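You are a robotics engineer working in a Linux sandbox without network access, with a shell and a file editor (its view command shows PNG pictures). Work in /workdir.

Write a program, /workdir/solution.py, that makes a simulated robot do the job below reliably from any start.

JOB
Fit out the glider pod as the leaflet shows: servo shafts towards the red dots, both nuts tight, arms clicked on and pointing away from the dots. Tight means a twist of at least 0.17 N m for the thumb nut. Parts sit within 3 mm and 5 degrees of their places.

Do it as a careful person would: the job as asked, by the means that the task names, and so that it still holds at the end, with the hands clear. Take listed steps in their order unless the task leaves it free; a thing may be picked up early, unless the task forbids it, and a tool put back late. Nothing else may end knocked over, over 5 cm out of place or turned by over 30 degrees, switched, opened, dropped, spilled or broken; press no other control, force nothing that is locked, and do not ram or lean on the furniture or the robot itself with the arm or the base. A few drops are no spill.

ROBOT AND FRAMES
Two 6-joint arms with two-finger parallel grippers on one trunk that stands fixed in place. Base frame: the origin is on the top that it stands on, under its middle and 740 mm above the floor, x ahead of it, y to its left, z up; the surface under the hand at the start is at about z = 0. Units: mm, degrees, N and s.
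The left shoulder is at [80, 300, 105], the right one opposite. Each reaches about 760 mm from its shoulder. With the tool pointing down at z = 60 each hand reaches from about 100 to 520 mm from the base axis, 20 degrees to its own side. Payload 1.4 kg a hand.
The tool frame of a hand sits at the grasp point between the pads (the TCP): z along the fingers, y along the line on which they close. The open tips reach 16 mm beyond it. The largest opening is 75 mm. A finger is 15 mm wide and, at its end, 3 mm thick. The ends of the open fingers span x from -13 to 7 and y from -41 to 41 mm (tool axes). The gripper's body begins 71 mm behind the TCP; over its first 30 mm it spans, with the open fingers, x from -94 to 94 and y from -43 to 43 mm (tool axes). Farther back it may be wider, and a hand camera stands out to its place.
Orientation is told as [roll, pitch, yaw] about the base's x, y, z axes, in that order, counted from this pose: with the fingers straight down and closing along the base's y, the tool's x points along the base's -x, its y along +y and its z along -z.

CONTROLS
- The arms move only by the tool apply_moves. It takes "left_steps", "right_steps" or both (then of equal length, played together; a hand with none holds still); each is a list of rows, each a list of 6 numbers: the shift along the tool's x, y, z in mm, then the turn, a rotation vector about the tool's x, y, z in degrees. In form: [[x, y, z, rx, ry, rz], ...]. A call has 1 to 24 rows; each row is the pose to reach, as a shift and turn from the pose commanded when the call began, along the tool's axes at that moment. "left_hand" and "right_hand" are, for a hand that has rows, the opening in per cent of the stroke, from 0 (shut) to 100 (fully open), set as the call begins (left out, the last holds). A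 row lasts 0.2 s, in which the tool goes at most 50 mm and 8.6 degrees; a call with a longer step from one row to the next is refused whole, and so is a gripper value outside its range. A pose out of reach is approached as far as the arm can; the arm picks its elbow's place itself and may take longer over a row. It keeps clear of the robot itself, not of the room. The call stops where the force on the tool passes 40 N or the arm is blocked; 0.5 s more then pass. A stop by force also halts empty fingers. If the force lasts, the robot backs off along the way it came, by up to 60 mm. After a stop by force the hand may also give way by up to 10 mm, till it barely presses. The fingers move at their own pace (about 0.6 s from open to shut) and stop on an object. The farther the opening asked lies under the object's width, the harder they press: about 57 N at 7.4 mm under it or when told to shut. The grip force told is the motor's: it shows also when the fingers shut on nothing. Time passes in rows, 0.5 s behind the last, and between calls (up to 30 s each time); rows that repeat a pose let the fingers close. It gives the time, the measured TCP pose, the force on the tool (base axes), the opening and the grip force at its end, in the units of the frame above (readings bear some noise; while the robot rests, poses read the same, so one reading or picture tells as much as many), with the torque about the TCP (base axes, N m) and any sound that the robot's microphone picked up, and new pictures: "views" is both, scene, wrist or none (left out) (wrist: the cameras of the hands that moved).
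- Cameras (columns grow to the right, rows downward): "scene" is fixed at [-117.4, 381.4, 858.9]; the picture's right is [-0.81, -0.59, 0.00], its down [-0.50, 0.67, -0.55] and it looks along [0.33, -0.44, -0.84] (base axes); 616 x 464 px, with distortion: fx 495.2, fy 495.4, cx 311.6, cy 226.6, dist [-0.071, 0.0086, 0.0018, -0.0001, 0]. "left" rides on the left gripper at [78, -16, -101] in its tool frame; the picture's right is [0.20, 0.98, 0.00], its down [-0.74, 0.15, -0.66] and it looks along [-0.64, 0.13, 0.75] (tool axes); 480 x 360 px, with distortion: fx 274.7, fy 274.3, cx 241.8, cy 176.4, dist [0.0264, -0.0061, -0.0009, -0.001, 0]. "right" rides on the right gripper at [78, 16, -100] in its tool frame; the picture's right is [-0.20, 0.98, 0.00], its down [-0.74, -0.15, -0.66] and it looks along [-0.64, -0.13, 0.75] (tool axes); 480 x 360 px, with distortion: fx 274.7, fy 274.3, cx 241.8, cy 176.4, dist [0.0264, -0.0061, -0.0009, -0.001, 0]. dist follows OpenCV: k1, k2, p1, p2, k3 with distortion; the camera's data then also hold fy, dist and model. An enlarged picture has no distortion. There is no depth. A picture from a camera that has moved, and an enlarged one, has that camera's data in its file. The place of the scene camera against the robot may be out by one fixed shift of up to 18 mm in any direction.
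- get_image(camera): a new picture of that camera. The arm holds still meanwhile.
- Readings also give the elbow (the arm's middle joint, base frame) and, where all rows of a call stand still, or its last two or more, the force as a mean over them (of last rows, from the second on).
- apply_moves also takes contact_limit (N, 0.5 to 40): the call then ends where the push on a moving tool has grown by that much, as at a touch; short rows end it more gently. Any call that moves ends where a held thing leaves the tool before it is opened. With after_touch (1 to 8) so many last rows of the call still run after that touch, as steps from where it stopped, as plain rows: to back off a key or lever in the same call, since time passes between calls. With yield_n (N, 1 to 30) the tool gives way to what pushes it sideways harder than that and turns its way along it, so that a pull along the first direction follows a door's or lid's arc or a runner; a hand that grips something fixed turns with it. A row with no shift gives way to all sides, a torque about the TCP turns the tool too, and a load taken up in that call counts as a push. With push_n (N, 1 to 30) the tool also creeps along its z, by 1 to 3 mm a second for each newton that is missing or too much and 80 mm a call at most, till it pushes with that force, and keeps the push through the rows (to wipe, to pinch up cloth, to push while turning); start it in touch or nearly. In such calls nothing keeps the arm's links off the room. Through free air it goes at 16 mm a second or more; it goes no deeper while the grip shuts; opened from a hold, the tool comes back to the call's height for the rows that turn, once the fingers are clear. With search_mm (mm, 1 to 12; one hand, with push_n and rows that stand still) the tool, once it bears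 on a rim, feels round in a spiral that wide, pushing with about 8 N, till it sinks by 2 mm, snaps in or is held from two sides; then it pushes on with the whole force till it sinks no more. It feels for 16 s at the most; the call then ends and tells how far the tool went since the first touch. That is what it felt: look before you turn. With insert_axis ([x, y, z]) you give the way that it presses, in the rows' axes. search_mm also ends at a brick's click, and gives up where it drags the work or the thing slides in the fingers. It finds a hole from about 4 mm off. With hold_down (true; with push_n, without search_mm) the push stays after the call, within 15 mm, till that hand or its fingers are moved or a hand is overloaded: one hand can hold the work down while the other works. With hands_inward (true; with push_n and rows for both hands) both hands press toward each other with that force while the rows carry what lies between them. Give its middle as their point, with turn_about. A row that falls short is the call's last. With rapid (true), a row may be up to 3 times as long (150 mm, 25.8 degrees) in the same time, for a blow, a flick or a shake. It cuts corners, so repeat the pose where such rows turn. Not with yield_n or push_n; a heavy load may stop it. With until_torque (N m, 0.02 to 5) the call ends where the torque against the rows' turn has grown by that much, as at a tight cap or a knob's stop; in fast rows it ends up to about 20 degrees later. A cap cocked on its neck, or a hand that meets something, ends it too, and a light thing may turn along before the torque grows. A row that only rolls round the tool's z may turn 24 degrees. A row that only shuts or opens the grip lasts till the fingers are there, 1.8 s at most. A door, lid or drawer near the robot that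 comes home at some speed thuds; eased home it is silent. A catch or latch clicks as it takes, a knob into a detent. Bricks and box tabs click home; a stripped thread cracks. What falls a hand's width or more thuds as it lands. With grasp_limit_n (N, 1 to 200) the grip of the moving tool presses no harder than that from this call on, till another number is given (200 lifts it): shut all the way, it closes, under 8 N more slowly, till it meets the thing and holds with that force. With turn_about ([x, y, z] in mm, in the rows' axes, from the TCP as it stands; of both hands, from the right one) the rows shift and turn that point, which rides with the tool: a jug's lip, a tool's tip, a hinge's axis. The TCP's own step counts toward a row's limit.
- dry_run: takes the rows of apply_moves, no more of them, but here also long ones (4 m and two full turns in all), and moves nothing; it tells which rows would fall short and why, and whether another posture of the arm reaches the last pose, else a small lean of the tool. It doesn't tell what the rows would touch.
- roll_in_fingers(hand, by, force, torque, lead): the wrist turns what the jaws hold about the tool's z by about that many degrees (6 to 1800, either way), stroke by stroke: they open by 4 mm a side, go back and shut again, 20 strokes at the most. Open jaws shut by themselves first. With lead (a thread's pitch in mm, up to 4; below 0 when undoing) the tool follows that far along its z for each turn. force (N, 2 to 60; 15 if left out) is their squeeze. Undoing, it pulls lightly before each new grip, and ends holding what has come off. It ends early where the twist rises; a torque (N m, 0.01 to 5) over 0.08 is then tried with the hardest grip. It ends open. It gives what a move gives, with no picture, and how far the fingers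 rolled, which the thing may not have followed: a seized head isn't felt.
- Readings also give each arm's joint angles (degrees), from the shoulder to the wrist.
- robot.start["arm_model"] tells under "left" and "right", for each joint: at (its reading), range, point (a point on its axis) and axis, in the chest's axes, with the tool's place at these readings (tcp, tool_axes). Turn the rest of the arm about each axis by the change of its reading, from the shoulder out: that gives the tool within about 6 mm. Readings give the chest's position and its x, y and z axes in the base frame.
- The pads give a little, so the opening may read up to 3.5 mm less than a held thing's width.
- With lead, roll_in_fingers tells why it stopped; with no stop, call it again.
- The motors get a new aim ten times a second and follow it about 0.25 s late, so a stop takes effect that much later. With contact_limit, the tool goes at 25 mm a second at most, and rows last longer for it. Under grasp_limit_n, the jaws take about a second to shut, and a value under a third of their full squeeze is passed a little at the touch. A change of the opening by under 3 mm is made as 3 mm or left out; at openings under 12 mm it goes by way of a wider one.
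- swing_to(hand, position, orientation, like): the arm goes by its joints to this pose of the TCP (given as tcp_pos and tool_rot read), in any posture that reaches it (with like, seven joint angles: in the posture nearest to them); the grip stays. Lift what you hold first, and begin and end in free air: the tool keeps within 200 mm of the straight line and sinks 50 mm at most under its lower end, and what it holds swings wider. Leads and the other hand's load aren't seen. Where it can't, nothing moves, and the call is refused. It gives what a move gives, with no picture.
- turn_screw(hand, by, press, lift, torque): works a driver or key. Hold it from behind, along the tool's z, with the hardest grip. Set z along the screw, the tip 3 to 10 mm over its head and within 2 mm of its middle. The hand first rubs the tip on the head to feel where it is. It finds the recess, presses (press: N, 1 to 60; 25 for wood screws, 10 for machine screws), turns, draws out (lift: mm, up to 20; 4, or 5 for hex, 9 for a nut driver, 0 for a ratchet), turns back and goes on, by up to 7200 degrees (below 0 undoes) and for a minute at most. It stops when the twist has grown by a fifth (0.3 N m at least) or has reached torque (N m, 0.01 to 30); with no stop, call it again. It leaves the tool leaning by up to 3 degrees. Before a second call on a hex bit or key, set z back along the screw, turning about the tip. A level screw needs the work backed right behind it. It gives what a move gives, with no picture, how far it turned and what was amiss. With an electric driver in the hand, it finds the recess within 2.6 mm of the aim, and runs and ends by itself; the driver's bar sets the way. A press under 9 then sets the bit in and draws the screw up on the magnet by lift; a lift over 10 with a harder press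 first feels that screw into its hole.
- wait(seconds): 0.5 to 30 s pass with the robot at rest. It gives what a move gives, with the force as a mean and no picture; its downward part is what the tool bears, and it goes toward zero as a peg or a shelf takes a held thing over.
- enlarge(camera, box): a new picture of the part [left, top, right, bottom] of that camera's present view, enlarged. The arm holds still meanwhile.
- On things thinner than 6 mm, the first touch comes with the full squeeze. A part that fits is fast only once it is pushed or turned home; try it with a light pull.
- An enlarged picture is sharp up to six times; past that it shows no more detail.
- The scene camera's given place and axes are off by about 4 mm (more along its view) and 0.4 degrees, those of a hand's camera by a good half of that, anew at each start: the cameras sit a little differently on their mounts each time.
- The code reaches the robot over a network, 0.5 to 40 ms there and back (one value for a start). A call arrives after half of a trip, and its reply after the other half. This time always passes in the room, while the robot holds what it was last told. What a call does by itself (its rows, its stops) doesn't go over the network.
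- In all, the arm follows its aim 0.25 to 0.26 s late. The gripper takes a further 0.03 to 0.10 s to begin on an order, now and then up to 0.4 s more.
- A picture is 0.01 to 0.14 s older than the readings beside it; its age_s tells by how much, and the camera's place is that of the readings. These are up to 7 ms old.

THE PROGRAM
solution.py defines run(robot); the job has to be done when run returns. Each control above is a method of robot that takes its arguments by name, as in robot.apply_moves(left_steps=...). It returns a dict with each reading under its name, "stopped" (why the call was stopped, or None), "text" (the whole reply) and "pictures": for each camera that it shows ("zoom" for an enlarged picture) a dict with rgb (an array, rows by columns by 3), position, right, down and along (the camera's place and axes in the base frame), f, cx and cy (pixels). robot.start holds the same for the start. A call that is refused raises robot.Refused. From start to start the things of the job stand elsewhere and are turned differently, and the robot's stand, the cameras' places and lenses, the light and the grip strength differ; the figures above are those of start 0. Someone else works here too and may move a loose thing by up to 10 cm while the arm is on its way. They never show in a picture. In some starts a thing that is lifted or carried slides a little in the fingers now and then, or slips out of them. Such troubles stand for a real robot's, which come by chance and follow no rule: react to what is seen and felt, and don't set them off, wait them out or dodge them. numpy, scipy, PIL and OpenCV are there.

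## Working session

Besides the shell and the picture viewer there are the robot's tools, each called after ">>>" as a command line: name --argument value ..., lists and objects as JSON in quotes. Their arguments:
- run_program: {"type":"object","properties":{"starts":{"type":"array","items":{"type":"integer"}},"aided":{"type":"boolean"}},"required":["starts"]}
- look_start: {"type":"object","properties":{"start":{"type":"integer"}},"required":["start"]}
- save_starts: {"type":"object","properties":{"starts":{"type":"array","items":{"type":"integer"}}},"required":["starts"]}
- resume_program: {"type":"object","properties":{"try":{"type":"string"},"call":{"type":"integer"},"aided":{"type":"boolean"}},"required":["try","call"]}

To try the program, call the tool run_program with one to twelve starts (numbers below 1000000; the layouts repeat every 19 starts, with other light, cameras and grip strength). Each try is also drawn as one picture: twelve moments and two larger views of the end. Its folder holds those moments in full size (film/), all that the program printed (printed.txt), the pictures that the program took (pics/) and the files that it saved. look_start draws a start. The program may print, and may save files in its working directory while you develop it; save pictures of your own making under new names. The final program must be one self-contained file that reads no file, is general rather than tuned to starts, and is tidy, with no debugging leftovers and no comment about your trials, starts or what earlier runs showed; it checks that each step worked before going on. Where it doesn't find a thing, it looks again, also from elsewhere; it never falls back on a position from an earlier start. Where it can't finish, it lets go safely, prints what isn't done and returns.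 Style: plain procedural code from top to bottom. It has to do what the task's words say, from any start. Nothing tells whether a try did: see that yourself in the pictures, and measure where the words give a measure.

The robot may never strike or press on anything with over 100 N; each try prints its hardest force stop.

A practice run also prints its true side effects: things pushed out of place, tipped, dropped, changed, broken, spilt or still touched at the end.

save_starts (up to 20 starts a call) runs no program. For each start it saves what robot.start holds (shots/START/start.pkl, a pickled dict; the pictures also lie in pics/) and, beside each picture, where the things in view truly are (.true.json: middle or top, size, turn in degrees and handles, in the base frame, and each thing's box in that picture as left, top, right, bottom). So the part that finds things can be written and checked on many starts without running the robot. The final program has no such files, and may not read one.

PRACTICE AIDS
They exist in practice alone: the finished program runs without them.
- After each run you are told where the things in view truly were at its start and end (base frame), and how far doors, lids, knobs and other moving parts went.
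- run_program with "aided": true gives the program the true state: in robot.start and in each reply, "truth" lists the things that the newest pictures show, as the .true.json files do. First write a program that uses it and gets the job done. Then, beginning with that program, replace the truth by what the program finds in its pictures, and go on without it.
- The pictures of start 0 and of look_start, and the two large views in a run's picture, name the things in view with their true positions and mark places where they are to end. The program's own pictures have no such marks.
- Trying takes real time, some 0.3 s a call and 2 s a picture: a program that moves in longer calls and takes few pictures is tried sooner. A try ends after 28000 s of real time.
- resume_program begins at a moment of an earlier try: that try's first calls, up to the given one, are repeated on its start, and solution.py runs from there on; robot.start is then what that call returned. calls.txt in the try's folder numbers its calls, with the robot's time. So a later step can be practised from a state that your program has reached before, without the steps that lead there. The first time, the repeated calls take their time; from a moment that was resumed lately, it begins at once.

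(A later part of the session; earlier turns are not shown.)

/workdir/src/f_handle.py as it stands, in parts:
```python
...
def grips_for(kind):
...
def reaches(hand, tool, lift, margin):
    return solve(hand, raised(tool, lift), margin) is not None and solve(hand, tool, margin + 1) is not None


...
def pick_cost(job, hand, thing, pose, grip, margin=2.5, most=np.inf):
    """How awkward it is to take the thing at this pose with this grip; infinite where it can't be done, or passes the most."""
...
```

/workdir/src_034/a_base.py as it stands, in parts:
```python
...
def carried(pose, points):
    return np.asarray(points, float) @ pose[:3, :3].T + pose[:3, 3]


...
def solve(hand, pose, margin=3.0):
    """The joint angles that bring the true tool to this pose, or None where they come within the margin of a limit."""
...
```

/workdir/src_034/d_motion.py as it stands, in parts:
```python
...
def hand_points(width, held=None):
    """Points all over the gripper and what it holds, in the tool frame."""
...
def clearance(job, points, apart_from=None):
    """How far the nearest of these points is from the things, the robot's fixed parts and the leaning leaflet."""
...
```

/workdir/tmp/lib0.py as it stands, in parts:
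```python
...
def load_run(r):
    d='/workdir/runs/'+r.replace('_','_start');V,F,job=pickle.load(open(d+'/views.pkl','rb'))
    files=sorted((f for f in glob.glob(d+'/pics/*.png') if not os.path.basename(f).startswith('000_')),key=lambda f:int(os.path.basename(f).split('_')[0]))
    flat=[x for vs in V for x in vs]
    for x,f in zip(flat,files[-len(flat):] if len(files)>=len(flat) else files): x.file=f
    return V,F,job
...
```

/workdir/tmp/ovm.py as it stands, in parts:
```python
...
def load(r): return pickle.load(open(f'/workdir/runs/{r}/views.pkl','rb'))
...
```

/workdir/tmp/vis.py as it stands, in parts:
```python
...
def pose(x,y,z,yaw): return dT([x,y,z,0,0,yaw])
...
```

```bash
cd /workdir && export OMP_NUM_THREADS=1 && python tmp/sm.py 038 900; cat tmp/ed.py; ls runs/038_start207; tail -40 runs/038_start207/log.txt | cut -c1-250
```

```text
200 The pod is fitted out. ::  |s#120L  |s#179L/24 g  |s#239L relay  |s#284L/12  |f#330R g  |n#468R  |n#620R relay  |n#732L g  |a#903R  |a#965R/12  |a#1027R/12  |b#1097L
201 The pod is fitted out. ::  |s#119L g  |s#162L  |s#202L re  |f#273L g g  |n#328R  |n#466L g  |a#636R/12  |a#696L/24 g  |a#753L/24 g  |b#800L
202 The pod is fitted out. ::  |s#130L  |s#177L  |s#225L/-24 relay  |s#279L  |f#315L/12  |n#473L STOP(#491 the held thing left the tool; the commanded pose)  |n#528R g  |n#670R/50 relay  |n#725R/-34 relay  |n#887L g  |a#1045R/12  |a#1096R/12  |a#1150L/12 g g  |b#1202L/24 PICK!  |b#1242L/34 g g IN_PLACE!  |b#1332L
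203 The pod is fitted out. ::  |s#123L  |s#175L/24  |s#228L relay  |s#282L  |f#330R  |n#373R  |n#528R relay  |n#637L g  |a#789R  |a#847R  |a#908R/12  |b#979L/-12
204 The pod is fitted out. ::  |s#141L  |s#192R  |s#234L  |f#282R  |n#421R PICK!  |n#525R PICK!  |n#623R PICK!  |n#719R  |n#860L/12 relay PICK!  |n#894R relay PICK!  |n#929R relay PICK!  |n#969R/-12 relay  |n#997L g  |a#1169R  |a#1233R  |a#1282R  |b#1331L/12
205 The pod is fitted out. ::  |s#121L/24  |s#159R/-24  |s#198R/12  |f#247R  |n#296R  |n#445R g  |a#621R  |a#677R  |a#736R/-12  |b#789L
206 The pod is fitted out. ::  |s#123R/12 g STOP(#144 the held thing left the tool; the commanded pose)  |s#183L/24  |s#230L/12 relay  |s#296R  |s#336L/25 relay  |s#388R/34 relay  |s#456R  |f#492R  |n#601R  |n#746R g g  |a#907R  |a#970R  |a#1021R  |b#1080L
207 Stopped: no nut is to be found within reach. Not fitted: nut (1), arm (3), battery (1). ::  |s#140L  |s#201L  |s#241L relay  |s#270L  |f#319R  |n#410R survey survey survey survey survey survey
208 The pod is fitted out. ::  |s#123L/12  |s#162L  |s#208L/12 relay  |s#236L g  |f#278R  |n#447R  |n#664R relay  |n#784L g  |a#945R  |a#1003R  |a#1054R  |b#1115R/24
209 The pod is fitted out. ::  |s#121L  |s#159L  |s#210R/12  |f#248R  |n#423R PICK! LEANT#430 LEANT#431 LEANT#436 LEANT#437 LEANT#441  |n#572R PICK!  |n#592R PICK!  |n#694R survey survey  |n#866R relay  |n#894L g  |a#1044R  |a#1096R  |a#1146R  |b#1212L
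210 The pod is fitted out. ::  |s#123L/12  |s#171L  |s#208L relay  |s#236L  |f#287R g  |n#403R  |n#536R/12 relay  |n#564L PICK!  |n#607L g  |a#770R g g  |a#832R  |a#887R/12  |b#948L
211 The pod is fitted out. ::  |s#123R g  |s#174L STOP(#191 the held thing left the tool; the commanded pose)  |s#229L relay g  |s#290R  |s#341L relay  |s#388L/-25 relay STOP(#400 the held thing left the tool; the commanded pose)  |s#432L relay  |s#480L relay  |s#528L/42 relay  |s#581L  |f#617R  |n#730R  |n#881R relay  |n#909L g  |a#1082R  |a#1140R survey survey  |a#1240R  |b#1298L/12
def sub(f,a,b):
    f='/workdir/src/'+f;s=open(f).read(); assert s.count(a)==1,(f,s.count(a),a); open(f,'w').write(s.replace(a,b))
def cut(f,a,z,b):
    f='/workdir/src/'+f;s=open(f).read(); i=s.index(a); j=s.index(z,i+1) if z else len(s); open(f,'w').write(s[:i]+b+s[j:])
calls.txt
ck_121.pkl
ck_182.pkl
ck_241.pkl
ck_319.pkl
ck_374.pkl
ck_559.pkl
film
film.png
log.txt
pics
printed.txt
solution.py
views.pkl
    twist 1 0.04 23.60
    twist 1 0.07 23.00
    twist 1 0.08 23.60
    twist 1 0.07 23.00
    twist 1 0.03 23.60
    twist 1 0.11 23.00
    twist 1 0.05 23.60
    twist 1 0.03 23.30
    twist 1 0.04 23.00
    twist 1 0.07 23.80
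    twist 1 0.09 23.00
  #540 apply_moves STOP stopped in row 3 (right hand): the torque grew by the amount asked; the commanded pose is now the measured one stopped in row 3 (right hand): the torque grew by the amount asked; the commanded pose is now the measured one
    twist 3 0.14 23.80
    twist 3 0.15 23.60
    twist 3 0.15 23.60
    twist 3 0.10 23.50
    twist 3 0.00 23.10
    twist 3 0.12 23.00
    twist 3 0.18 22.80
    twist 3 0.25 22.80
    twist 3 0.23 22.80
    twist 3 0.26 22.80
    twist 3 0.29 22.80
    twist 3 0.30 22.80
    twist 3 0.33 22.80
    twist 3 0.37 23.00
  screw True
    v86 relocate sh 0.89 247 [ 0.45 -0.8  -0.32 -0.49 -0.12  0.12]
    v86 in_place sh 0.82 72 [ 0.11 -0.04 -0.3   0.01  0.02  0.  ]
  in_place True [ 0.11 -0.04 -0.3   0.01  0.02  0.  ]
CK 559
  survey left
  survey right
  survey left
  survey right
  survey left
    lie search 1 nut (0, 180, 0) sh 0.00 at [443. 479.  13.]
    lie search 4 nut (0, 35, 0) sh 0.00 at [170. 220.   3.]
  survey right
END 776
```

```bash
cd /workdir && cat src/b_edges.py | head -140; grep -n "def finger_sections" -A22 src/*.py
```

```text
# ---------------------------------------------------------------- the things' outlines
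# An outline is a list of edge points: place, direction along and inward, the height of the edge where its
# wall faces the camera, and the mix of red, green, blue and yellowness that rises from the outside to the inside.
# A solid is a box: its pose and its half sizes.

BRIGHT, DARK, ANY = np.array([1, 1, 1, 0]) / 3, np.array([-1, -1, -1, 0]) / 3, np.zeros(4)
RED, BLUE, BRASS = np.array([0.8, -0.8, 0, 0]), np.array([-0.25, -0.25, 0.8, 0]), np.array([0.7, 0, -0.7, 0])
YELLOW = np.array([0, 0, 0, 1])
DECK = 56.2
POCKETS = (-45, 0, 45)
STUDS = (-90, 90)
BAY = 152


def edge(start, end, height, colour, foot=None, gap=3.0):
    """Points along a level edge that has the inside on its left."""
    start, end = np.array(start, float), np.array(end, float)
    length = norm(end - start)
    count = max(2, round(length / gap))
    dx, dy = (end - start) / length
    return np.array([[*(start + (end - start) * (k + 0.5) / count), height, dx, dy, 0, -dy, dx, 0,
                      height if foot is None else foot, *colour] for k in range(count)])


def polygon(corners, height, colour, foot=None, gap=3.0):
    return np.vstack([edge(a, b, height, colour, foot, gap) for a, b in zip(corners, corners[1:] + corners[:1])])


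def box_corners(x, y, half_x, half_y):
    return [(x - half_x, y - half_y), (x + half_x, y - half_y), (x + half_x, y + half_y), (x - half_x, y + half_y)]


def circle(x, y, radius, height, colour, foot=None, count=12, arc=(0, 360)):
    angles = np.radians(arc[0] + (arc[1] - arc[0]) * (np.arange(count) + 0.5) / count)
    return np.array([[x + radius * c, y + radius * s, height, -s, c, 0, -c, -s, 0,
                      height if foot is None else foot, *colour] for c, s in zip(np.cos(angles), np.sin(angles))])


def ridge(corners, inward, colour, gap=2.0):
    """Points along a line through corners in space."""
    rows = []
    for start, end in zip(np.array(corners[:-1], float), np.array(corners[1:], float)):
        count = max(2, round(norm(end - start) / gap))
        for k in range(count):
            point = start + (end - start) * (k + 0.5) / count
            rows.append([*point, *(end - start) / norm(end - start), *inward, point[2], *colour])
    return np.array(rows)


def solid(xs, ys, zs):
    limits = np.array([xs, ys, zs], float)
    return shifted(*limits.mean(1)), abs(limits[:, 1] - limits[:, 0]) / 2


def solids_at(kind, pose):
    return [(pose @ place, half) for place, half in SOLIDS[kind]]


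def finger_outline(width):
    rows = []
    for side in (-1, 1):
        back = [(6.5, side * (width / 2 + y), z) for y, z in ((3.25, 12.4), (5.65, -0.7), (7.9, -12.1), (13.2, -24.6))]
        pad = [(x, side * width / 2, z) for x, z in ((4.5, 15), (-4.3, 14.9), (-6.1, 13), (-16.5, 1.4), (-23.5, -8.4))]
        rows += [ridge(back, (0, -side, 0), DARK), ridge(pad, (0, side, 0), DARK)]
    return np.vstack(rows)


def finger_sections(width, side):
    """The corners of a finger's cross-sections from its tip up, in the tool frame."""
    return np.array([[(x, side * (width / 2 + y), z) for x in (6.5, rear) for y in (0, thick)]
                     for z, rear, thick in ((15, -5.5, 3), (2, -17, 5.5), (-12, -29, 8), (-25, -42, 13), (-42, -62, 24),
                                            (-52, -94, 30), (-72, -94, 30))])


def pod_outline():
    rows = [polygon(box_corners(0, BAY, 18.4, 30), DECK, DARK, gap=5),
            polygon(box_corners(0, 2.5, 35, 112.5), DECK, BLUE, gap=8)]
    for y in POCKETS:
        rows += [polygon(box_corners(0, y, 20.3, 10.3), DECK, DARK), circle(31, y, 2.6, DECK, RED, count=8)]
    return np.vstack(rows + [circle(0, y, 7, DECK + 1.5, BLUE, DECK) for y in STUDS])


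def servo_outline():
    rows = [polygon(box_corners(-7.95, 0, 9.55, 8.05), 39.1, BRIGHT, gap=2), circle(10.1, 0, 2.45, 45.3, BRASS, 41.7, count=10)]
    for end in (-1, 1):
        rows += [circle(end * 24, y, 1.85, 29.4, BRASS, count=8) for y in (-4.8, 4.8)]
        for height, up in ((10.7, 1), (20.6, -1)):
            rows += [ridge([(-17, end * 10.1, height), (17, end * 10.1, height)], (0, 0, up), BLUE, 5),
                     ridge([(end * 20.1, -7, height), (end * 20.1, 7, height)], (0, 0, up), BLUE, 5)]
    return np.vstack(rows)


def frame_outline():
    corners = [(64, -28), (101, -11), (101, 11), (64, 28)]
    rows = [polygon(corners + [(-x, -y) for x, y in corners], 4, RED, 0, gap=6)]
    rows += [polygon(box_corners(x, 0, 10.65, 20.65), 0, -RED, 4, gap=4) for x in POCKETS]
    return np.vstack(rows + [circle(x, 0, 3, 4, DARK, count=8) for x in STUDS])


def nut_outline():
    return np.vstack([circle(0, 0, 12, 13, YELLOW, 5.4, count=32), circle(0, 0, 2.85, 13, ANY)])


def arm_outline():
    rows = [circle(0, 0, 5.8, 9.7, BRIGHT, 0, count=14, arc=(-120, 120)), edge((-27, 1), (-27, -1), 9.5, BRIGHT, 6.5),
            edge((-6, 4.55), (-23, 2.9), 9.5, BRIGHT, 6.5, gap=2), edge((-23, -2.9), (-6, -4.55), 9.5, BRIGHT, 6.5, gap=2)]
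    return np.vstack(rows + [circle(x, 0, 0.8, 9.5, DARK, count=4) for x in (-12, -16, -20, -24)])


def battery_outline():
    rows = []
    for end in (-1, 1):
        rows += [edge((end * 21, -end * 6), (end * 21, end * 6), 29, BRIGHT, gap=1.2),
                 edge((end * 18, end * 8.85), (-end * 18, end * 8.85), 29, BRIGHT, gap=2.5)]
    return np.vstack(rows)


OUTLINES = {"pod": pod_outline(), "servo": servo_outline(), "frame": frame_outline(), "nut": nut_outline(),
            "arm": arm_outline(), "battery": battery_outline()}
SOLIDS = {
    "pod": [solid((-38, 38), (-135, 185), (0, DECK)), solid((-24, 24), (-182, 236), (0, 50)), solid((-56, 56), (-137, 182), (0, 14)),
            solid((-56, 56), (-107, -83), (0, 46)), solid((-56, 56), (88, 112), (0, 46))]
    + [solid((-2.5, 2.5), (y - 2.5, y + 2.5), (DECK, DECK + 18.5)) for y in STUDS],
    "servo": [solid((-20, 20), (-10, 10), (0, 39)), solid((-27, 27), (-8.8, 8.8), (26.8, 29.4)),
              solid((8.5, 11.5), (-1.5, 1.5), (39, 45))],
    "frame": [solid((end * x0, end * x1), (-y, y), (0, 4)) for end in (-1, 1)
              for x0, x1, y in ((9, 36, 28), (54, 70, 28), (70, 86, 22), (86, 101, 15))]
    + [solid((-66, 66), (side * 19, side * 29), (0, 4)) for side in (-1, 1)],
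    "nut": [solid((-9, 9), (-9, 9), (0, 13))],
    "arm": [solid((-4.5, 4.5), (-4.5, 4.5), (0, 9.5)), solid((-26, 0), (-3, 3), (6.5, 9.5))],
    "battery": [solid((-26, 26), (-14.5, 14.5), (0, 29))],
}
src/b_edges.py:70:def finger_sections(width, side):
src/b_edges.py-71-    """The corners of a finger's cross-sections from its tip up, in the tool frame."""
src/b_edges.py-72-    return np.array([[(x, side * (width / 2 + y), z) for x in (6.5, rear) for y in (0, thick)]
src/b_edges.py-73-                     for z, rear, thick in ((15, -5.5, 3), (2, -17, 5.5), (-12, -29, 8), (-25, -42, 13), (-42, -62, 24),
src/b_edges.py-74-                                            (-52, -94, 30), (-72, -94, 30))])
src/b_edges.py-75-
src/b_edges.py-76-
src/b_edges.py-77-def pod_outline():
src/b_edges.py-78-    rows = [polygon(box_corners(0, BAY, 18.4, 30), DECK, DARK, gap=5),
src/b_edges.py-79-            polygon(box_corners(0, 2.5, 35, 112.5), DECK, BLUE, gap=8)]
src/b_edges.py-80-    for y in POCKETS:
src/b_edges.py-81-        rows += [polygon(box_corners(0, y, 20.3, 10.3), DECK, DARK), circle(31, y, 2.6, DECK, RED, count=8)]
src/b_edges.py-82-    return np.vstack(rows + [circle(0, y, 7, DECK + 1.5, BLUE, DECK) for y in STUDS])
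src/b_edges.py-83-
src/b_edges.py-84-
src/b_edges.py-85-def servo_outline():
src/b_edges.py-86-    rows = [polygon(box_corners(-7.95, 0, 9.55, 8.05), 39.1, BRIGHT, gap=2), circle(10.1, 0, 2.45, 45.3, BRASS, 41.7, count=10)]
src/b_edges.py-87-    for end in (-1, 1):
src/b_edges.py-88-        rows += [circle(end * 24, y, 1.85, 29.4, BRASS, count=8) for y in (-4.8, 4.8)]
src/b_edges.py-89-        for height, up in ((10.7, 1), (20.6, -1)):
src/b_edges.py-90-            rows += [ridge([(-17, end * 10.1, height), (17, end * 10.1, height)], (0, 0, up), BLUE, 5),
src/b_edges.py-91-                     ridge([(end * 20.1, -7, height), (end * 20.1, 7, height)], (0, 0, up), BLUE, 5)]
src/b_edges.py-92-    return np.vstack(rows)
```

```bash
cd /workdir && export OMP_NUM_THREADS=1 && sed -n '/WAY #248/,/WAY #572/p' runs/038_start209/log.txt | cut -c1-220 | head -70; sed -n '275,300p' runs/038_start209/calls.txt | cut -c1-200
```

```text
WAY #248 frame right 56 0 True [310.27 -79.61  16.8 ] 91.40 
    v60 find_again sh 0.99 162 [-0.7   0.24 -0.33  0.    0.03 -0.25]
    v60 find_again sh 0.99 162 [-0.69  0.24 -0.35  0.    0.03 -0.25]
    v60 find_again sh 0.99 162 [ 0.12  0.03 -0.37  0.    0.03  0.06]
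    v60 find_again sh 0.98 161 [ 0.15  0.03 -0.37  0.    0.03  0.07]
    v60 find_again sh 0.98 161 [-0.06  0.07  0.04  0.    0.03  0.04]
    v60 find_again sh 0.98 161 [-0.01  0.06 -0.02  0.    0.03  0.05]
  #254 near True [ 45.6  20.2  98.2  59.   87.9 -46.9] [ 0.56  0.14 -2.56  0.3  -0.35 -0.25] F [1.7 2.5 1.9] M [-0.02  0.03 -0.02] w 74.90 0.10 t 305.80
    v61 find_again sh 0.99 194 [-0.23  0.35  0.05 -0.    0.01 -0.01]
    v61 find_again sh 0.98 193 [-0.23  0.35  0.05 -0.    0.01 -0.01]
    v61 find_again sh 0.99 193 [ 0.02  0.01 -0.03 -0.    0.01  0.01]
    v61 find_again sh 0.99 193 [ 0.01  0.02 -0.01 -0.    0.01  0.  ]
    v61 find_again sh 0.99 193 [ 0.    0.03  0.01 -0.    0.01 -0.01]
    v61 find_again sh 0.32 62 [-0.18 -0.03  0.52 -0.    0.    0.06]
    shut dz -1.20 [-0.43  0.38  1.3 ] 54.70
    v62 find_held sh 0.92 146 [-0.28  0.01 -0.03  0.21  0.    0.14]
    v62 find_held sh 0.92 146 [-0.28  0.   -0.03  0.2   0.    0.14]
    v62 find_held sh 0.91 144 [-0.27  0.04 -6.01  0.22 -0.01  0.14]
  #264 pick True  F [-0.1  0.  -1.2] M [0.03 0.04 0.  ] w 54.70 56.80 t 312.40
  low 30 30 30 57 57 67 72 82 87 87 87 87 86 86
    v63 find_held sh 0.93 147 [ 0.03  0.    0.08 -0.34  0.02 -0.03]
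    v63 find_held sh 0.92 146 [ 0.03 -0.    0.07 -0.37  0.02 -0.03]
    v63 find_held sh 0.91 144 [-0.01  0.   -5.89 -0.35 -0.   -0.03]
    v63 relocate sh 0.86 244 [ 0.55  0.78 -0.84 -0.18 -0.26 -0.  ]
    v64 find_held sh 0.88 139 [-0.11 -0.07  0.12  0.34 -0.04  0.01]
    v64 find_held sh 0.89 140 [-0.12 -0.07  0.13  0.37 -0.03  0.01]
    v64 find_held sh 0.86 137 [-0.16 -0.1  -5.84  0.37 -0.06  0.  ]
    v64 relocate sh 0.84 116 [ 0.47 -1.17  0.46  0.22  0.14  0.23]
    v65 find_held sh 0.91 144 [ 0.04  0.03 -0.11 -0.12  0.06  0.01]
    v65 find_held sh 0.93 147 [ 0.03  0.03 -0.1  -0.14  0.04 -0.01]
    v65 find_held sh 0.91 143 [-0.01  0.05 -6.11 -0.14  0.04 -0.  ]
    v65 relocate sh 0.85 99 [-0.1   0.41  0.23 -0.11 -0.03 -0.08]
    v66 find_held sh 0.92 145 [ 0.04  0.02 -0.11 -0.11  0.08  0.01]
    v66 find_held sh 0.92 145 [ 0.03  0.01 -0.1  -0.12  0.08  0.01]
    v66 find_held sh 0.89 142 [ 0.07  0.06 -6.12 -0.1   0.08  0.01]
    v66 relocate sh 0.92 188 [ 0.26 -0.1  -0.11 -0.03  0.04  0.  ]
  #282 lined True [-0.44  0.3   1.75  0.33  0.36  0.02] F [-1.1 -1.4  0.5] M [ 0.   -0.01 -0.01] w 54.70 56.70 t 325.60
  #286 enter True [ 0.12  0.56  1.55  0.22  0.44 -0.08] F [-0.8  0.5  0.7] M [ 0.03 -0.03 -0.01] w 54.70 57.10 t 331.00
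    v67 relocate sh 0.92 317 [ 1.2  -0.1  -1.3  -0.03  0.21  0.08]
    v67 in_place sh 0.93 142 [ 0.17  0.01  0.31  0.13  0.07 -0.2 ]
  in_place True [ 0.17  0.01  0.31  0.13  0.07 -0.2 ]
CK 291
WAY #423 nut right 24 0 True [ 226.27 -361.71    1.  ] 73.26 
    v68 find_again sh 0.43 38 [-0.4  -2.14 -1.79 -0.    0.    0.  ]
    v68 find_again sh 0.42 37 [-0.28 -2.19 -2.16 -0.    0.    0.  ]
  #428 pick False  F [1.4 0.4 0.9] M [-0.01  0.04  0.  ] w 54.70 57.40 t 390.30
  #430 apply_moves   the right upper arm leant on something, up to 14 N
  #431 apply_moves   the right upper arm leant on something, up to 25 N
  #436 apply_moves   the right upper arm leant on something, up to 8 N
  #437 wait   the right upper arm leant on something, up to 7 N
  #441 apply_moves   the right upper arm leant on something, up to 19 N
    lie search 3 nut (0, 90, 0) sh 0.00 at [ 223. -376.   12.]
  around [('battery', 233, 288, 2), ('nut', 411, -294, -6), ('arm', 191, -242, 17), ('arm', 296, -239, 16), ('arm', 244, -240, 17), ('nut', 229, -362, -2)]
CK 444
WAY #572 nut right 24 0 True [ 228.54 -361.65   -2.29] 52.53 
275 322.9 s apply_moves
276 323.9 s wait
277 323.9 s get_image
278 323.9 s enlarge
279 324.6 s apply_moves
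280 325.6 s wait
281 325.6 s get_image
282 325.7 s enlarge
283 328.3 s apply_moves
284 329.2 s apply_moves
285 330.1 s apply_moves
286 331.0 s apply_moves
287 331.9 s apply_moves
288 333.2 s apply_moves
289 334.2 s wait
290 334.2 s get_image
291 334.2 s enlarge
292 335.6 s apply_moves
293 335.6 s dry_run
294 336.3 s apply_moves
295 336.3 s dry_run
296 337.0 s apply_moves
297 337.0 s dry_run
298 337.7 s apply_moves
299 337.8 s dry_run
300 338.5 s apply_moves
```

```bash
cd /workdir/tmp && export OMP_NUM_THREADS=1 && cat > t3.py <<'E'
from lib0 import *
import time
job,_=pickle.load(open('/workdir/runs/038_start207/ck_559.pkl','rb'))
V,F,jend=load_run('038_207')
allowed=lambda *a: True
for jb in (job,jend):
  print([(x.kind,x.state,x.pose[:3,3].round()) for x in jb.things if x.kind=='nut'],jb.pod.pose[:3,3])
  t=[t for t in jb.things if t.kind=='nut' and t.state!='fitted'][0];jb.tried=[]
  h=jb.hands[1]
  print(h.points[0],h.errors)
  for g in grips_for('nut'):
    tool=t.pose@g.pose;P0=hand_points(g.opening);P=carried(tool,P0);rear=carried(tool,P0[P0[:,2]<-20])
    r=reaches(h,tool,g.over,2.5);r0=reaches(h,tool,g.over,0)
    if r0: print(g.turn,g.lean,r,round(clearance(jb,P,t),1),round(rear[:,2].min(),1),round(pick_cost(jb,h,t,t.pose,g),1),solve(h,tool,0))
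E
python t3.py; grep -c dry_run ../runs/038_start207/calls.txt; sed -n '556,570p' ../runs/038_start207/calls.txt | cut -c1-200; grep -n "WAY.*nut" -A3 ../runs/032_start112/log.txt | cut -c1-200
```

```text
[('nut', 'fitted', array([187., -87.,  62.])), ('nut', 'loose', array([ 137., -362.,   -4.]))] [185.16   3.09   0.  ]
[  60.  -299.9   64. ] [ 0.75 -0.24 -1.19  0.76 -1.35  3.46  0.1   0.18  0.25  1.11  6.75 -4.18 -1.72 -0.44 -0.16  0.07  0.12 -0.18 -0.48 -0.08  0.02]
124
556 671.8 s apply_moves
557 672.8 s wait
558 672.8 s get_image
559 672.8 s enlarge
560 674.0 s apply_moves
561 674.0 s dry_run
562 674.0 s dry_run
563 674.0 s dry_run
564 674.1 s dry_run
565 674.1 s dry_run
566 674.1 s dry_run
567 674.2 s dry_run
568 674.2 s dry_run
569 674.3 s dry_run
570 674.3 s dry_run
1:WAY #944 nut right 24 -37 False [ 135.8  -356.46    1.  ] 109.49
2-    v0 find_again sh 0.73 64 [ 0.62  0.61  6.18  0.   -0.   -0.01]
3-    v0 find_again sh 0.73 64 [ 0.62  0.61  6.19  0.   -0.   -0.01]
4-    v0 find_again sh 0.72 63 [-0.13  0.15 -5.65  0.    0.    0.01]
--
31:WAY #989 nut left 24 0 True [295.35 -99.83  -2.  ] 138.73
32-    v8 find_again sh 0.57 50 [ 3.59 -1.26  0.49 -0.   -0.   -0.  ]
33-    v8 find_again sh 0.56 49 [ 3.42 -1.41 -0.18 -0.   -0.    0.  ]
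34-    v8 find_again sh 0.56 49 [ 0.6   0.79  2.62 -0.   -0.   -0.  ]Traceback (most recent call last):
  File "/workdir/tmp/t3.py", line 14, in <module>
    if r0: print(g.turn,g.lean,r,round(clearance(jb,P,t),1),round(rear[:,2].min(),1),round(pick_cost(jb,h,t,t.pose,g),1),solve(h,tool,0))
                                                                                           ~~~~~~~~~^^^^^^^^^^^^^^^^^
  File "<string>", line 1271, in pick_cost
  File "<string>", line 1254, in allowed
  File "<string>", line 737, in stand
  File "<string>", line 730, in act
AttributeError: 'NoneType' object has no attribute 'apply_moves'
```

```bash
cd /workdir/tmp && export OMP_NUM_THREADS=1 && sed -i 's/^allowed=lambda \*a: True/import lib0;lib0.allowed=lambda *a: True/' t3.py && python t3.py; cat ../src/x_dry.py
```

```text
[('nut', 'fitted', array([187., -87.,  62.])), ('nut', 'loose', array([ 137., -362.,   -4.]))] [185.16   3.09   0.  ]
[  60.  -299.9   64. ] [ 0.75 -0.24 -1.19  0.76 -1.35  3.46  0.1   0.18  0.25  1.11  6.75 -4.18 -1.72 -0.44 -0.16  0.07  0.12 -0.18 -0.48 -0.08  0.02]
180 -12 True 3.6 31.7 16.0 [-67.4  -17.32 148.88  59.84  85.36  28.  ]
200 -12 True 10.7 31.7 10.9 [-58.18 -13.73 146.54  59.53  87.36  17.36]
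220 -12 True 14.4 31.7 10.9 [-48.87 -11.69 145.09  59.45  89.47   6.85]
240 -12 True 14.4 31.7 3.0 [-39.52 -11.14 144.66  59.41  91.64  -3.59]
260 -12 True 14.4 31.7 3.0 [-30.18 -12.05 145.29  59.35  93.8  -14.05]
280 -12 True 14.4 31.7 3.0 [-20.88 -14.46 146.92  59.37  95.88 -24.57]
300 -12 True 11.8 31.7 3.0 [-11.69 -18.43 149.4   59.68  97.82 -35.26]
160 -24 True 2.0 21.7 19.7 [-84.57  -8.29 148.52  61.11  78.35  29.04]
180 -24 True 3.8 21.7 18.2 [-73.    -2.96 144.2   61.78  81.33  20.98]
200 -24 True 11.2 21.7 13.3 [-61.72   0.69 140.88  62.65  84.61  12.8 ]
220 -24 True 19.0 21.7 13.3 [-50.57   2.78 138.83  63.3   88.09   4.59]
240 -24 True 25.1 21.7 5.4 [-39.49   3.36 138.2   63.49  91.65  -3.6 ]
260 -24 True 25.2 21.7 5.4 [-28.41   2.45 139.05  63.17  95.21 -11.81]
280 -24 True 20.3 21.7 5.4 [-17.25   0.03 141.31  62.4   98.67 -20.01]
300 -24 True 12.2 21.7 11.2 [ -5.93  -3.95 144.8   61.46 101.93 -28.18]
320 -24 True 3.3 21.7 16.8 [  5.7   -9.65 149.24  60.86 104.87 -36.19]
160 -37 True 1.8 0.3 inf [-89.96   7.48 144.02  63.09  74.63  20.95]
180 -37 True 4.3 0.3 inf [-76.74  12.16 138.65  65.37  78.37  15.07]
200 -37 True 11.9 0.3 inf [-64.08  15.44 134.57  67.35  82.58   8.91]
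220 -37 True 19.7 0.3 inf [-51.71  17.36 132.05  68.65  87.06   2.65]
240 -37 True 27.5 0.3 inf [-39.46  17.9  131.27  69.04  91.66  -3.63]
260 -37 True 29.0 0.3 inf [-27.2   17.06 132.29  68.47  96.26  -9.9 ]
280 -37 True 21.1 0.3 inf [-14.8   14.85 135.04  67.03 100.73 -16.13]
300 -37 True 12.9 0.3 inf [ -2.09  11.28 139.32  64.93 104.92 -22.26]
320 -37 True 2.1 0.3 inf [ 11.24   6.33 144.82  62.66 108.62 -28.03]
[('nut', 'fitted', array([187., -87.,  62.])), ('nut', 'loose', array([ 137., -362.,   -4.])), ('nut', 'doubtful', array([514., -26.,   0.]))] [185.16   3.09   0.  ]
[  60.  -299.9   64. ] [ 0.75 -0.24 -1.19  0.76 -1.35  3.46  0.1   0.18  0.25  1.11  6.75 -4.18 -1.72 -0.44 -0.16  0.07  0.12 -0.18 -0.48 -0.08  0.02]
180 -12 True 3.6 31.7 14.1 [-67.4  -17.32 148.88  59.84  85.36  28.  ]
200 -12 True 10.7 31.7 9.0 [-58.18 -13.73 146.54  59.53  87.36  17.36]
220 -12 True 14.4 31.7 3.0 [-48.87 -11.69 145.09  59.45  89.47   6.85]
240 -12 True 14.4 31.7 3.0 [-39.52 -11.14 144.66  59.41  91.64  -3.59]
260 -12 True 14.4 31.7 3.0 [-30.18 -12.05 145.29  59.35  93.8  -14.05]
280 -12 True 14.4 31.7 3.0 [-20.88 -14.46 146.92  59.37  95.88 -24.57]
300 -12 True 11.8 31.7 3.0 [-11.69 -18.43 149.4   59.68  97.82 -35.26]
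160 -24 True 2.0 21.7 19.7 [-84.57  -8.29 148.52  61.11  78.35  29.04]
180 -24 True 3.8 21.7 18.2 [-73.    -2.96 144.2   61.78  81.33  20.98]
200 -24 True 11.2 21.7 11.4 [-61.72   0.69 140.88  62.65  84.61  12.8 ]
220 -24 True 19.0 21.7 11.4 [-50.57   2.78 138.83  63.3   88.09   4.59]
240 -24 True 25.1 21.7 5.4 [-39.49   3.36 138.2   63.49  91.65  -3.6 ]
260 -24 True 25.2 21.7 5.4 [-28.41   2.45 139.05  63.17  95.21 -11.81]
280 -24 True 20.3 21.7 5.4 [-17.25   0.03 141.31  62.4   98.67 -20.01]
300 -24 True 12.2 21.7 11.2 [ -5.93  -3.95 144.8   61.46 101.93 -28.18]
320 -24 True 2.9 21.7 16.9 [  5.7   -9.65 149.24  60.86 104.87 -36.19]
160 -37 True 1.8 0.3 inf [-89.96   7.48 144.02  63.09  74.63  20.95]
180 -37 True 4.3 0.3 inf [-76.74  12.16 138.65  65.37  78.37  15.07]
200 -37 True 11.9 0.3 inf [-64.08  15.44 134.57  67.35  82.58   8.91]
220 -37 True 19.7 0.3 inf [-51.71  17.36 132.05  68.65  87.06   2.65]
240 -37 True 27.5 0.3 inf [-39.46  17.9  131.27  69.04  91.66  -3.63]
260 -37 True 29.0 0.3 inf [-27.2   17.06 132.29  68.47  96.26  -9.9 ]
280 -37 True 21.1 0.3 inf [-14.8   14.85 135.04  67.03 100.73 -16.13]
300 -37 True 12.9 0.3 inf [ -2.09  11.28 139.32  64.93 104.92 -22.26]
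320 -37 True 2.4 0.3 inf [ 11.24   6.33 144.82  62.66 108.62 -28.03]

def run(robot):
    job=new_job(robot);R=[]
    for hand in job.hands: park(job,hand) if 0 else follow(job,hand,between(hand,hand.joints,solve(hand,station(hand,-25,190,145,0))))
    for name,x,y in (('right',129,-355),('right',121,-199),('right',149,-111),('right',52,-100),('left',101,48),('left',129,-355)):
        hand=job.hands[name=='right']
        for lean in (0,-12,-24,-34,-45,-55,24,45):
            for turn in range(0,360,20):
                tool=shifted(x,y,4.5+0.08*abs(lean),rz=turn)@shifted(ry=-lean)@shifted(z=15)@DOWN
                q=solve(hand,tool,1);q2=solve(hand,raised(tool,18),1)
                if q is None or q2 is None: continue
                up=lifted(hand,tool)
                if up is None: up=q2
                path=[hand.joints+(up-hand.joints)*s for s in (.17,.33,.5,.67,.83,1)]+[q2,q]
                here=chain(hand,hand.joints)[0]
                rows=[as_step(inv(here)@chain(hand,j)[0]).tolist() for j in path]
                try: r=robot.dry_run(**{name+'_steps':rows})
                except robot.Refused as e: r={'text':'REFUSED %s'%e}
                R.append((name,x,y,lean,turn,q,r))
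    pickle.dump(R,open('R.pkl','wb'))
```

```bash
cd /workdir && export OMP_NUM_THREADS=1 && grep -n "^stock" runs/038_start204/log.txt; sed -n '/WAY #421/,/WAY #719/p' runs/038_start204/log.txt | cut -c1-200 | head -60;  sed -n '/WAY #860/,/WAY #997/p' runs/038_start204/log.txt | cut -c1-200 | head -80
```

```text
5:stock [('pod', 188, 6), ('battery', 408, 230), ('servo', 399, 90), ('servo', 294, 279), ('servo', 355, -244), ('nut?', 543, -155), ('nut', 236, -317), ('arm', 199, -240), ('arm', 251, -239), ('frame', 319, -79), ('arm', 303, -238), ('nut?', 556, -137), ('nut', 214, -175), ('nut?', 234, -296)]
WAY #421 nut right 24 0 True [ 214.46 -174.65    5.76] 58.39 
    v74 find_again sh 0.55 48 [ 2.92  1.51 -2.52  0.    0.    0.  ]
    v74 find_again sh 0.57 50 [ 2.87  1.42 -2.73  0.    0.    0.  ]
  #426 near True [ 28.1 -12.1 134.9  56.1  89.   70.4] [-1.26  1.41 -1.47 -0.19 -0.09  0.28] F [1.9 1.5 1.7] M [-0.05  0.06 -0.02] w 44.00 0.00 t 389.10
    v75 find_again sh 0.45 40 [-0.21 -1.46 -3.49  0.   -0.    0.  ]
    v75 find_again sh 0.45 40 [-0.28 -1.57 -3.66 -0.   -0.    0.  ]
  #429 pick False  F [ 0.5 -0.2  1.1] M [-0.01 -0.01 -0.01] w 44.00 0.20 t 390.10
  around [('battery', 408, 230, 2), ('nut?', 543, -155, 1), ('nut', 236, -317, 0), ('arm', 199, -238, 19), ('arm', 251, -238, 19), ('arm', 303, -237, 19), ('nut?', 556, -137, 2), ('nut?', 234, -296, 2
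CK 445
WAY #525 nut right 24 0 True [ 236.21 -316.85    0.02] 102.82 
    v79 find_again sh 0.00 0 [ 0.  0.  0.  0.  0. -0.]
    v79 find_again sh 0.11 10 [ 6.54 -3.3  -0.26  0.    0.    0.  ]
  #529 pick False  F [0.4 0.  0. ] M [ 0.02 -0.03  0.  ] w 43.70 0.00 t 423.60
    lie search 3 nut up sh 0.00 at [ 240. -304.    0.]
  around [('battery', 408, 230, 2), ('nut?', 543, -155, 1), ('arm', 200, -241, 18), ('arm', 251, -238, 19), ('arm', 303, -239, 19), ('nut?', 556, -137, 2), ('nut', 242, -304, -1), ('nut', 217, -170, -
CK 545
WAY #623 nut right 24 0 True [ 216.67 -170.04   -2.  ] 45.94 
    v83 find_again sh 0.66 58 [-2.24  0.21  4.32  0.    0.   -0.  ]
    v83 find_again sh 0.65 57 [-2.19  0.39  4.78  0.    0.   -0.01]
  #628 near True [ 28.9 -10.6 134.4  54.8  89.1  63.8] [-0.92  2.39  1.24 -0.33 -0.19  0.32] F [ 1.1 -0.7  1.7] M [-0.02  0.04  0.03] w 43.70 0.10 t 460.40
    v84 find_again sh 0.26 23 [ 0.24  3.36  2.1  -0.   -0.   -0.  ]
    v84 find_again sh 0.27 24 [ 0.25  3.46  2.25 -0.   -0.   -0.  ]
  #631 pick False  F [1.  0.1 0.9] M [ 0.    0.01 -0.01] w 43.70 0.00 t 461.50
  around [('battery', 408, 230, 2), ('nut?', 543, -155, 1), ('arm', 200, -241, 18), ('arm', 251, -238, 19), ('arm', 303, -237, 18), ('nut?', 556, -137, 2), ('nut', 242, -304, -1), ('nut', 218, -170, -
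CK 647
WAY #719 nut right 24 0 True [ 242.12 -303.99   -0.97] 162.34 
WAY #860 nut left 24 12 False [ 217.57 -169.51   -4.63] 42.75 
  #863 near True [71.9 57.3 38.9 74.2 97.1 34.4] [ 0.42 -0.66 -1.16  0.14 -0.02  0.01] F [-2.7 10.9 -1.4] M [-0.04 -0.05  0.  ] w 44.00 0.10 t 768.40
    v95 find_again sh 0.09 8 [-2.56  1.84  0.25 -0.    0.   -0.  ]
    v95 find_again sh 0.17 15 [ 2.71 -5.56  0.94 -0.    0.    0.  ]
  #866 pick False  F [-0.1  2.7 -0.7] M [-0.05 -0.02  0.01] w 44.00 0.00 t 769.50
  around [('battery', 408, 230, 2), ('nut?', 543, -155, 1), ('arm', 200, -241, 18), ('arm', 251, -238, 19), ('arm', 303, -237, 18), ('nut?', 556, -137, 2), ('nut', 213, -170, 1), ('arm?', 320, -242, 1
CK 882
WAY #894 nut right 24 0 False [ 212.58 -170.37    1.13] 38.48 
    v99 find_again sh 0.61 54 [ 0.65 -1.81  2.46  0.    0.   -0.  ]
    v99 find_again sh 0.59 52 [ 0.64 -1.86  2.31  0.    0.   -0.  ]
  #899 near True [ 28.5 -12.7 134.8  56.3  88.9  70.6] [ 0.17  1.89 -2.46 -0.43  0.14  0.16] F [-0.1  1.6  1.5] M [ 0.01  0.06 -0.01] w 44.50 0.10 t 800.70
    v100 find_again sh 0.41 36 [ 0.54 -1.68 -3.29  0.   -0.    0.  ]
    v100 find_again sh 0.42 37 [ 0.53 -1.79 -3.45  0.   -0.    0.  ]
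  #902 pick False  F [-0.6  0.8  0.3] M [ 0.01  0.03 -0.04] w 44.50 0.00 t 801.70
  around [('battery', 408, 230, 2), ('nut?', 543, -155, 1), ('arm', 198, -238, 18), ('arm', 250, -238, 20), ('arm', 303, -237, 18), ('nut?', 556, -137, 2), ('arm?', 320, -242, 1), ('nut', 217, -169, -
CK 918
WAY #929 nut right 24 0 False [ 216.72 -169.11   -4.31] 44.74 
    v104 find_again sh 0.62 55 [-3.45 -0.04  7.63  0.    0.   -0.01]
    v104 find_again sh 0.62 55 [-3.43 -0.12  7.47  0.    0.   -0.01]
  #934 near True [ 28.8 -11.5 134.5  55.6  89.1  64.6] [-0.91  1.01 -0.47 -0.31  0.02  0.2 ] F [0.2 0.4 1.4] M [ 0.01  0.02 -0.03] w 44.00 0.00 t 830.70
    v105 find_again sh 0.26 23 [ 0.61  3.21  1.33 -0.    0.   -0.  ]
    v105 find_again sh 0.27 24 [ 0.62  3.33  1.47 -0.    0.   -0.  ]
  #937 pick False  F [-0.4 -0.9  0.5] M [0.02 0.   0.01] w 44.00 0.00 t 831.70
  around [('battery', 408, 230, 2), ('nut?', 543, -155, 1), ('arm', 198, -238, 18), ('arm', 250, -238, 20), ('arm', 302, -237, 19), ('nut?', 556, -137, 2), ('arm?', 320, -242, 1), ('nut', 217, -169, -
CK 953
WAY #969 nut right 24 -12 False [ 216.53 -169.13   -4.26] 43.61 
    v109 find_again sh 0.69 61 [-3.37 -0.15  8.11  0.    0.   -0.01]
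    v109 find_again sh 0.70 62 [-3.37 -0.14  8.14 -0.    0.   -0.01]
  #974 near True [ 20.   -4.2 131.9  58.   79.3  56.5] [-0.26  0.42 -1.51  0.04  0.02  0.51] F [2.  0.3 1.6] M [ 0.01  0.07 -0.03] w 43.70 0.10 t 860.70
    v110 find_again sh 0.66 58 [ 0.03 -1.22 -2.21 -0.    0.    0.  ]
    v110 find_again sh 0.64 56 [ 0.05 -1.21 -2.17 -0.    0.    0.  ]
    shut dz -0.78 [-0.05  0.29  0.69] 22.70
    v111 find_held sh 0.75 66 [ 0.05 -0.35  0.    0.    0.   -0.02]
    v111 find_held sh 0.74 65 [-0.48 -0.5   0.68  0.02 -0.18  0.76]
    v111 find_held sh 0.74 65 [-0.46 -0.51  0.67  0.21 -0.09  0.59]
    v111 find_held sh 0.73 64 [ 0.55 -0.55 -4.91  0.21 -0.36  0.55]
  #984 pick True  F [-0.7 -0.4 -1.2] M [ 0.01 -0.01  0.  ] w 22.70 52.40 t 867.00
  low 63 63 64 63 33 33 31 31 31 31 31 31 31 31 31 31 31 31 31 29 17 13 17
    v112 find_held sh 0.75 66 [ 0.01 -0.    0.    0.    0.    0.13]
    v112 find_held sh 0.74 65 [-0.05 -0.04  0.11  0.01  0.72  0.57]
    v112 find_held sh 0.76 67 [-0.37 -0.15  0.51  0.28  0.37  0.92]
    v112 find_held sh 0.74 65 [-0.13 -0.45 -4.14  0.57 -0.57  1.8 ]
    v113 find_again sh 0.75 66 [-0.63 -0.13  0.43  0.   -0.   -0.  ]
    v113 find_again sh 0.78 69 [-0.63 -0.12  0.44  0.   -0.   -0.  ]
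    v113 find_again sh 0.77 68 [ 0.31  1.15  2.96  0.   -0.   -0.  ]
  #997 put True at [285.  75.   0.]  F [-0.2  0.2 -1.4] M [0.   0.01 0.01] w 35.80 0.00 t 881.50
WAY #997 nut left 24 0 True [284.97  74.75  -2.  ] 68.99 
```

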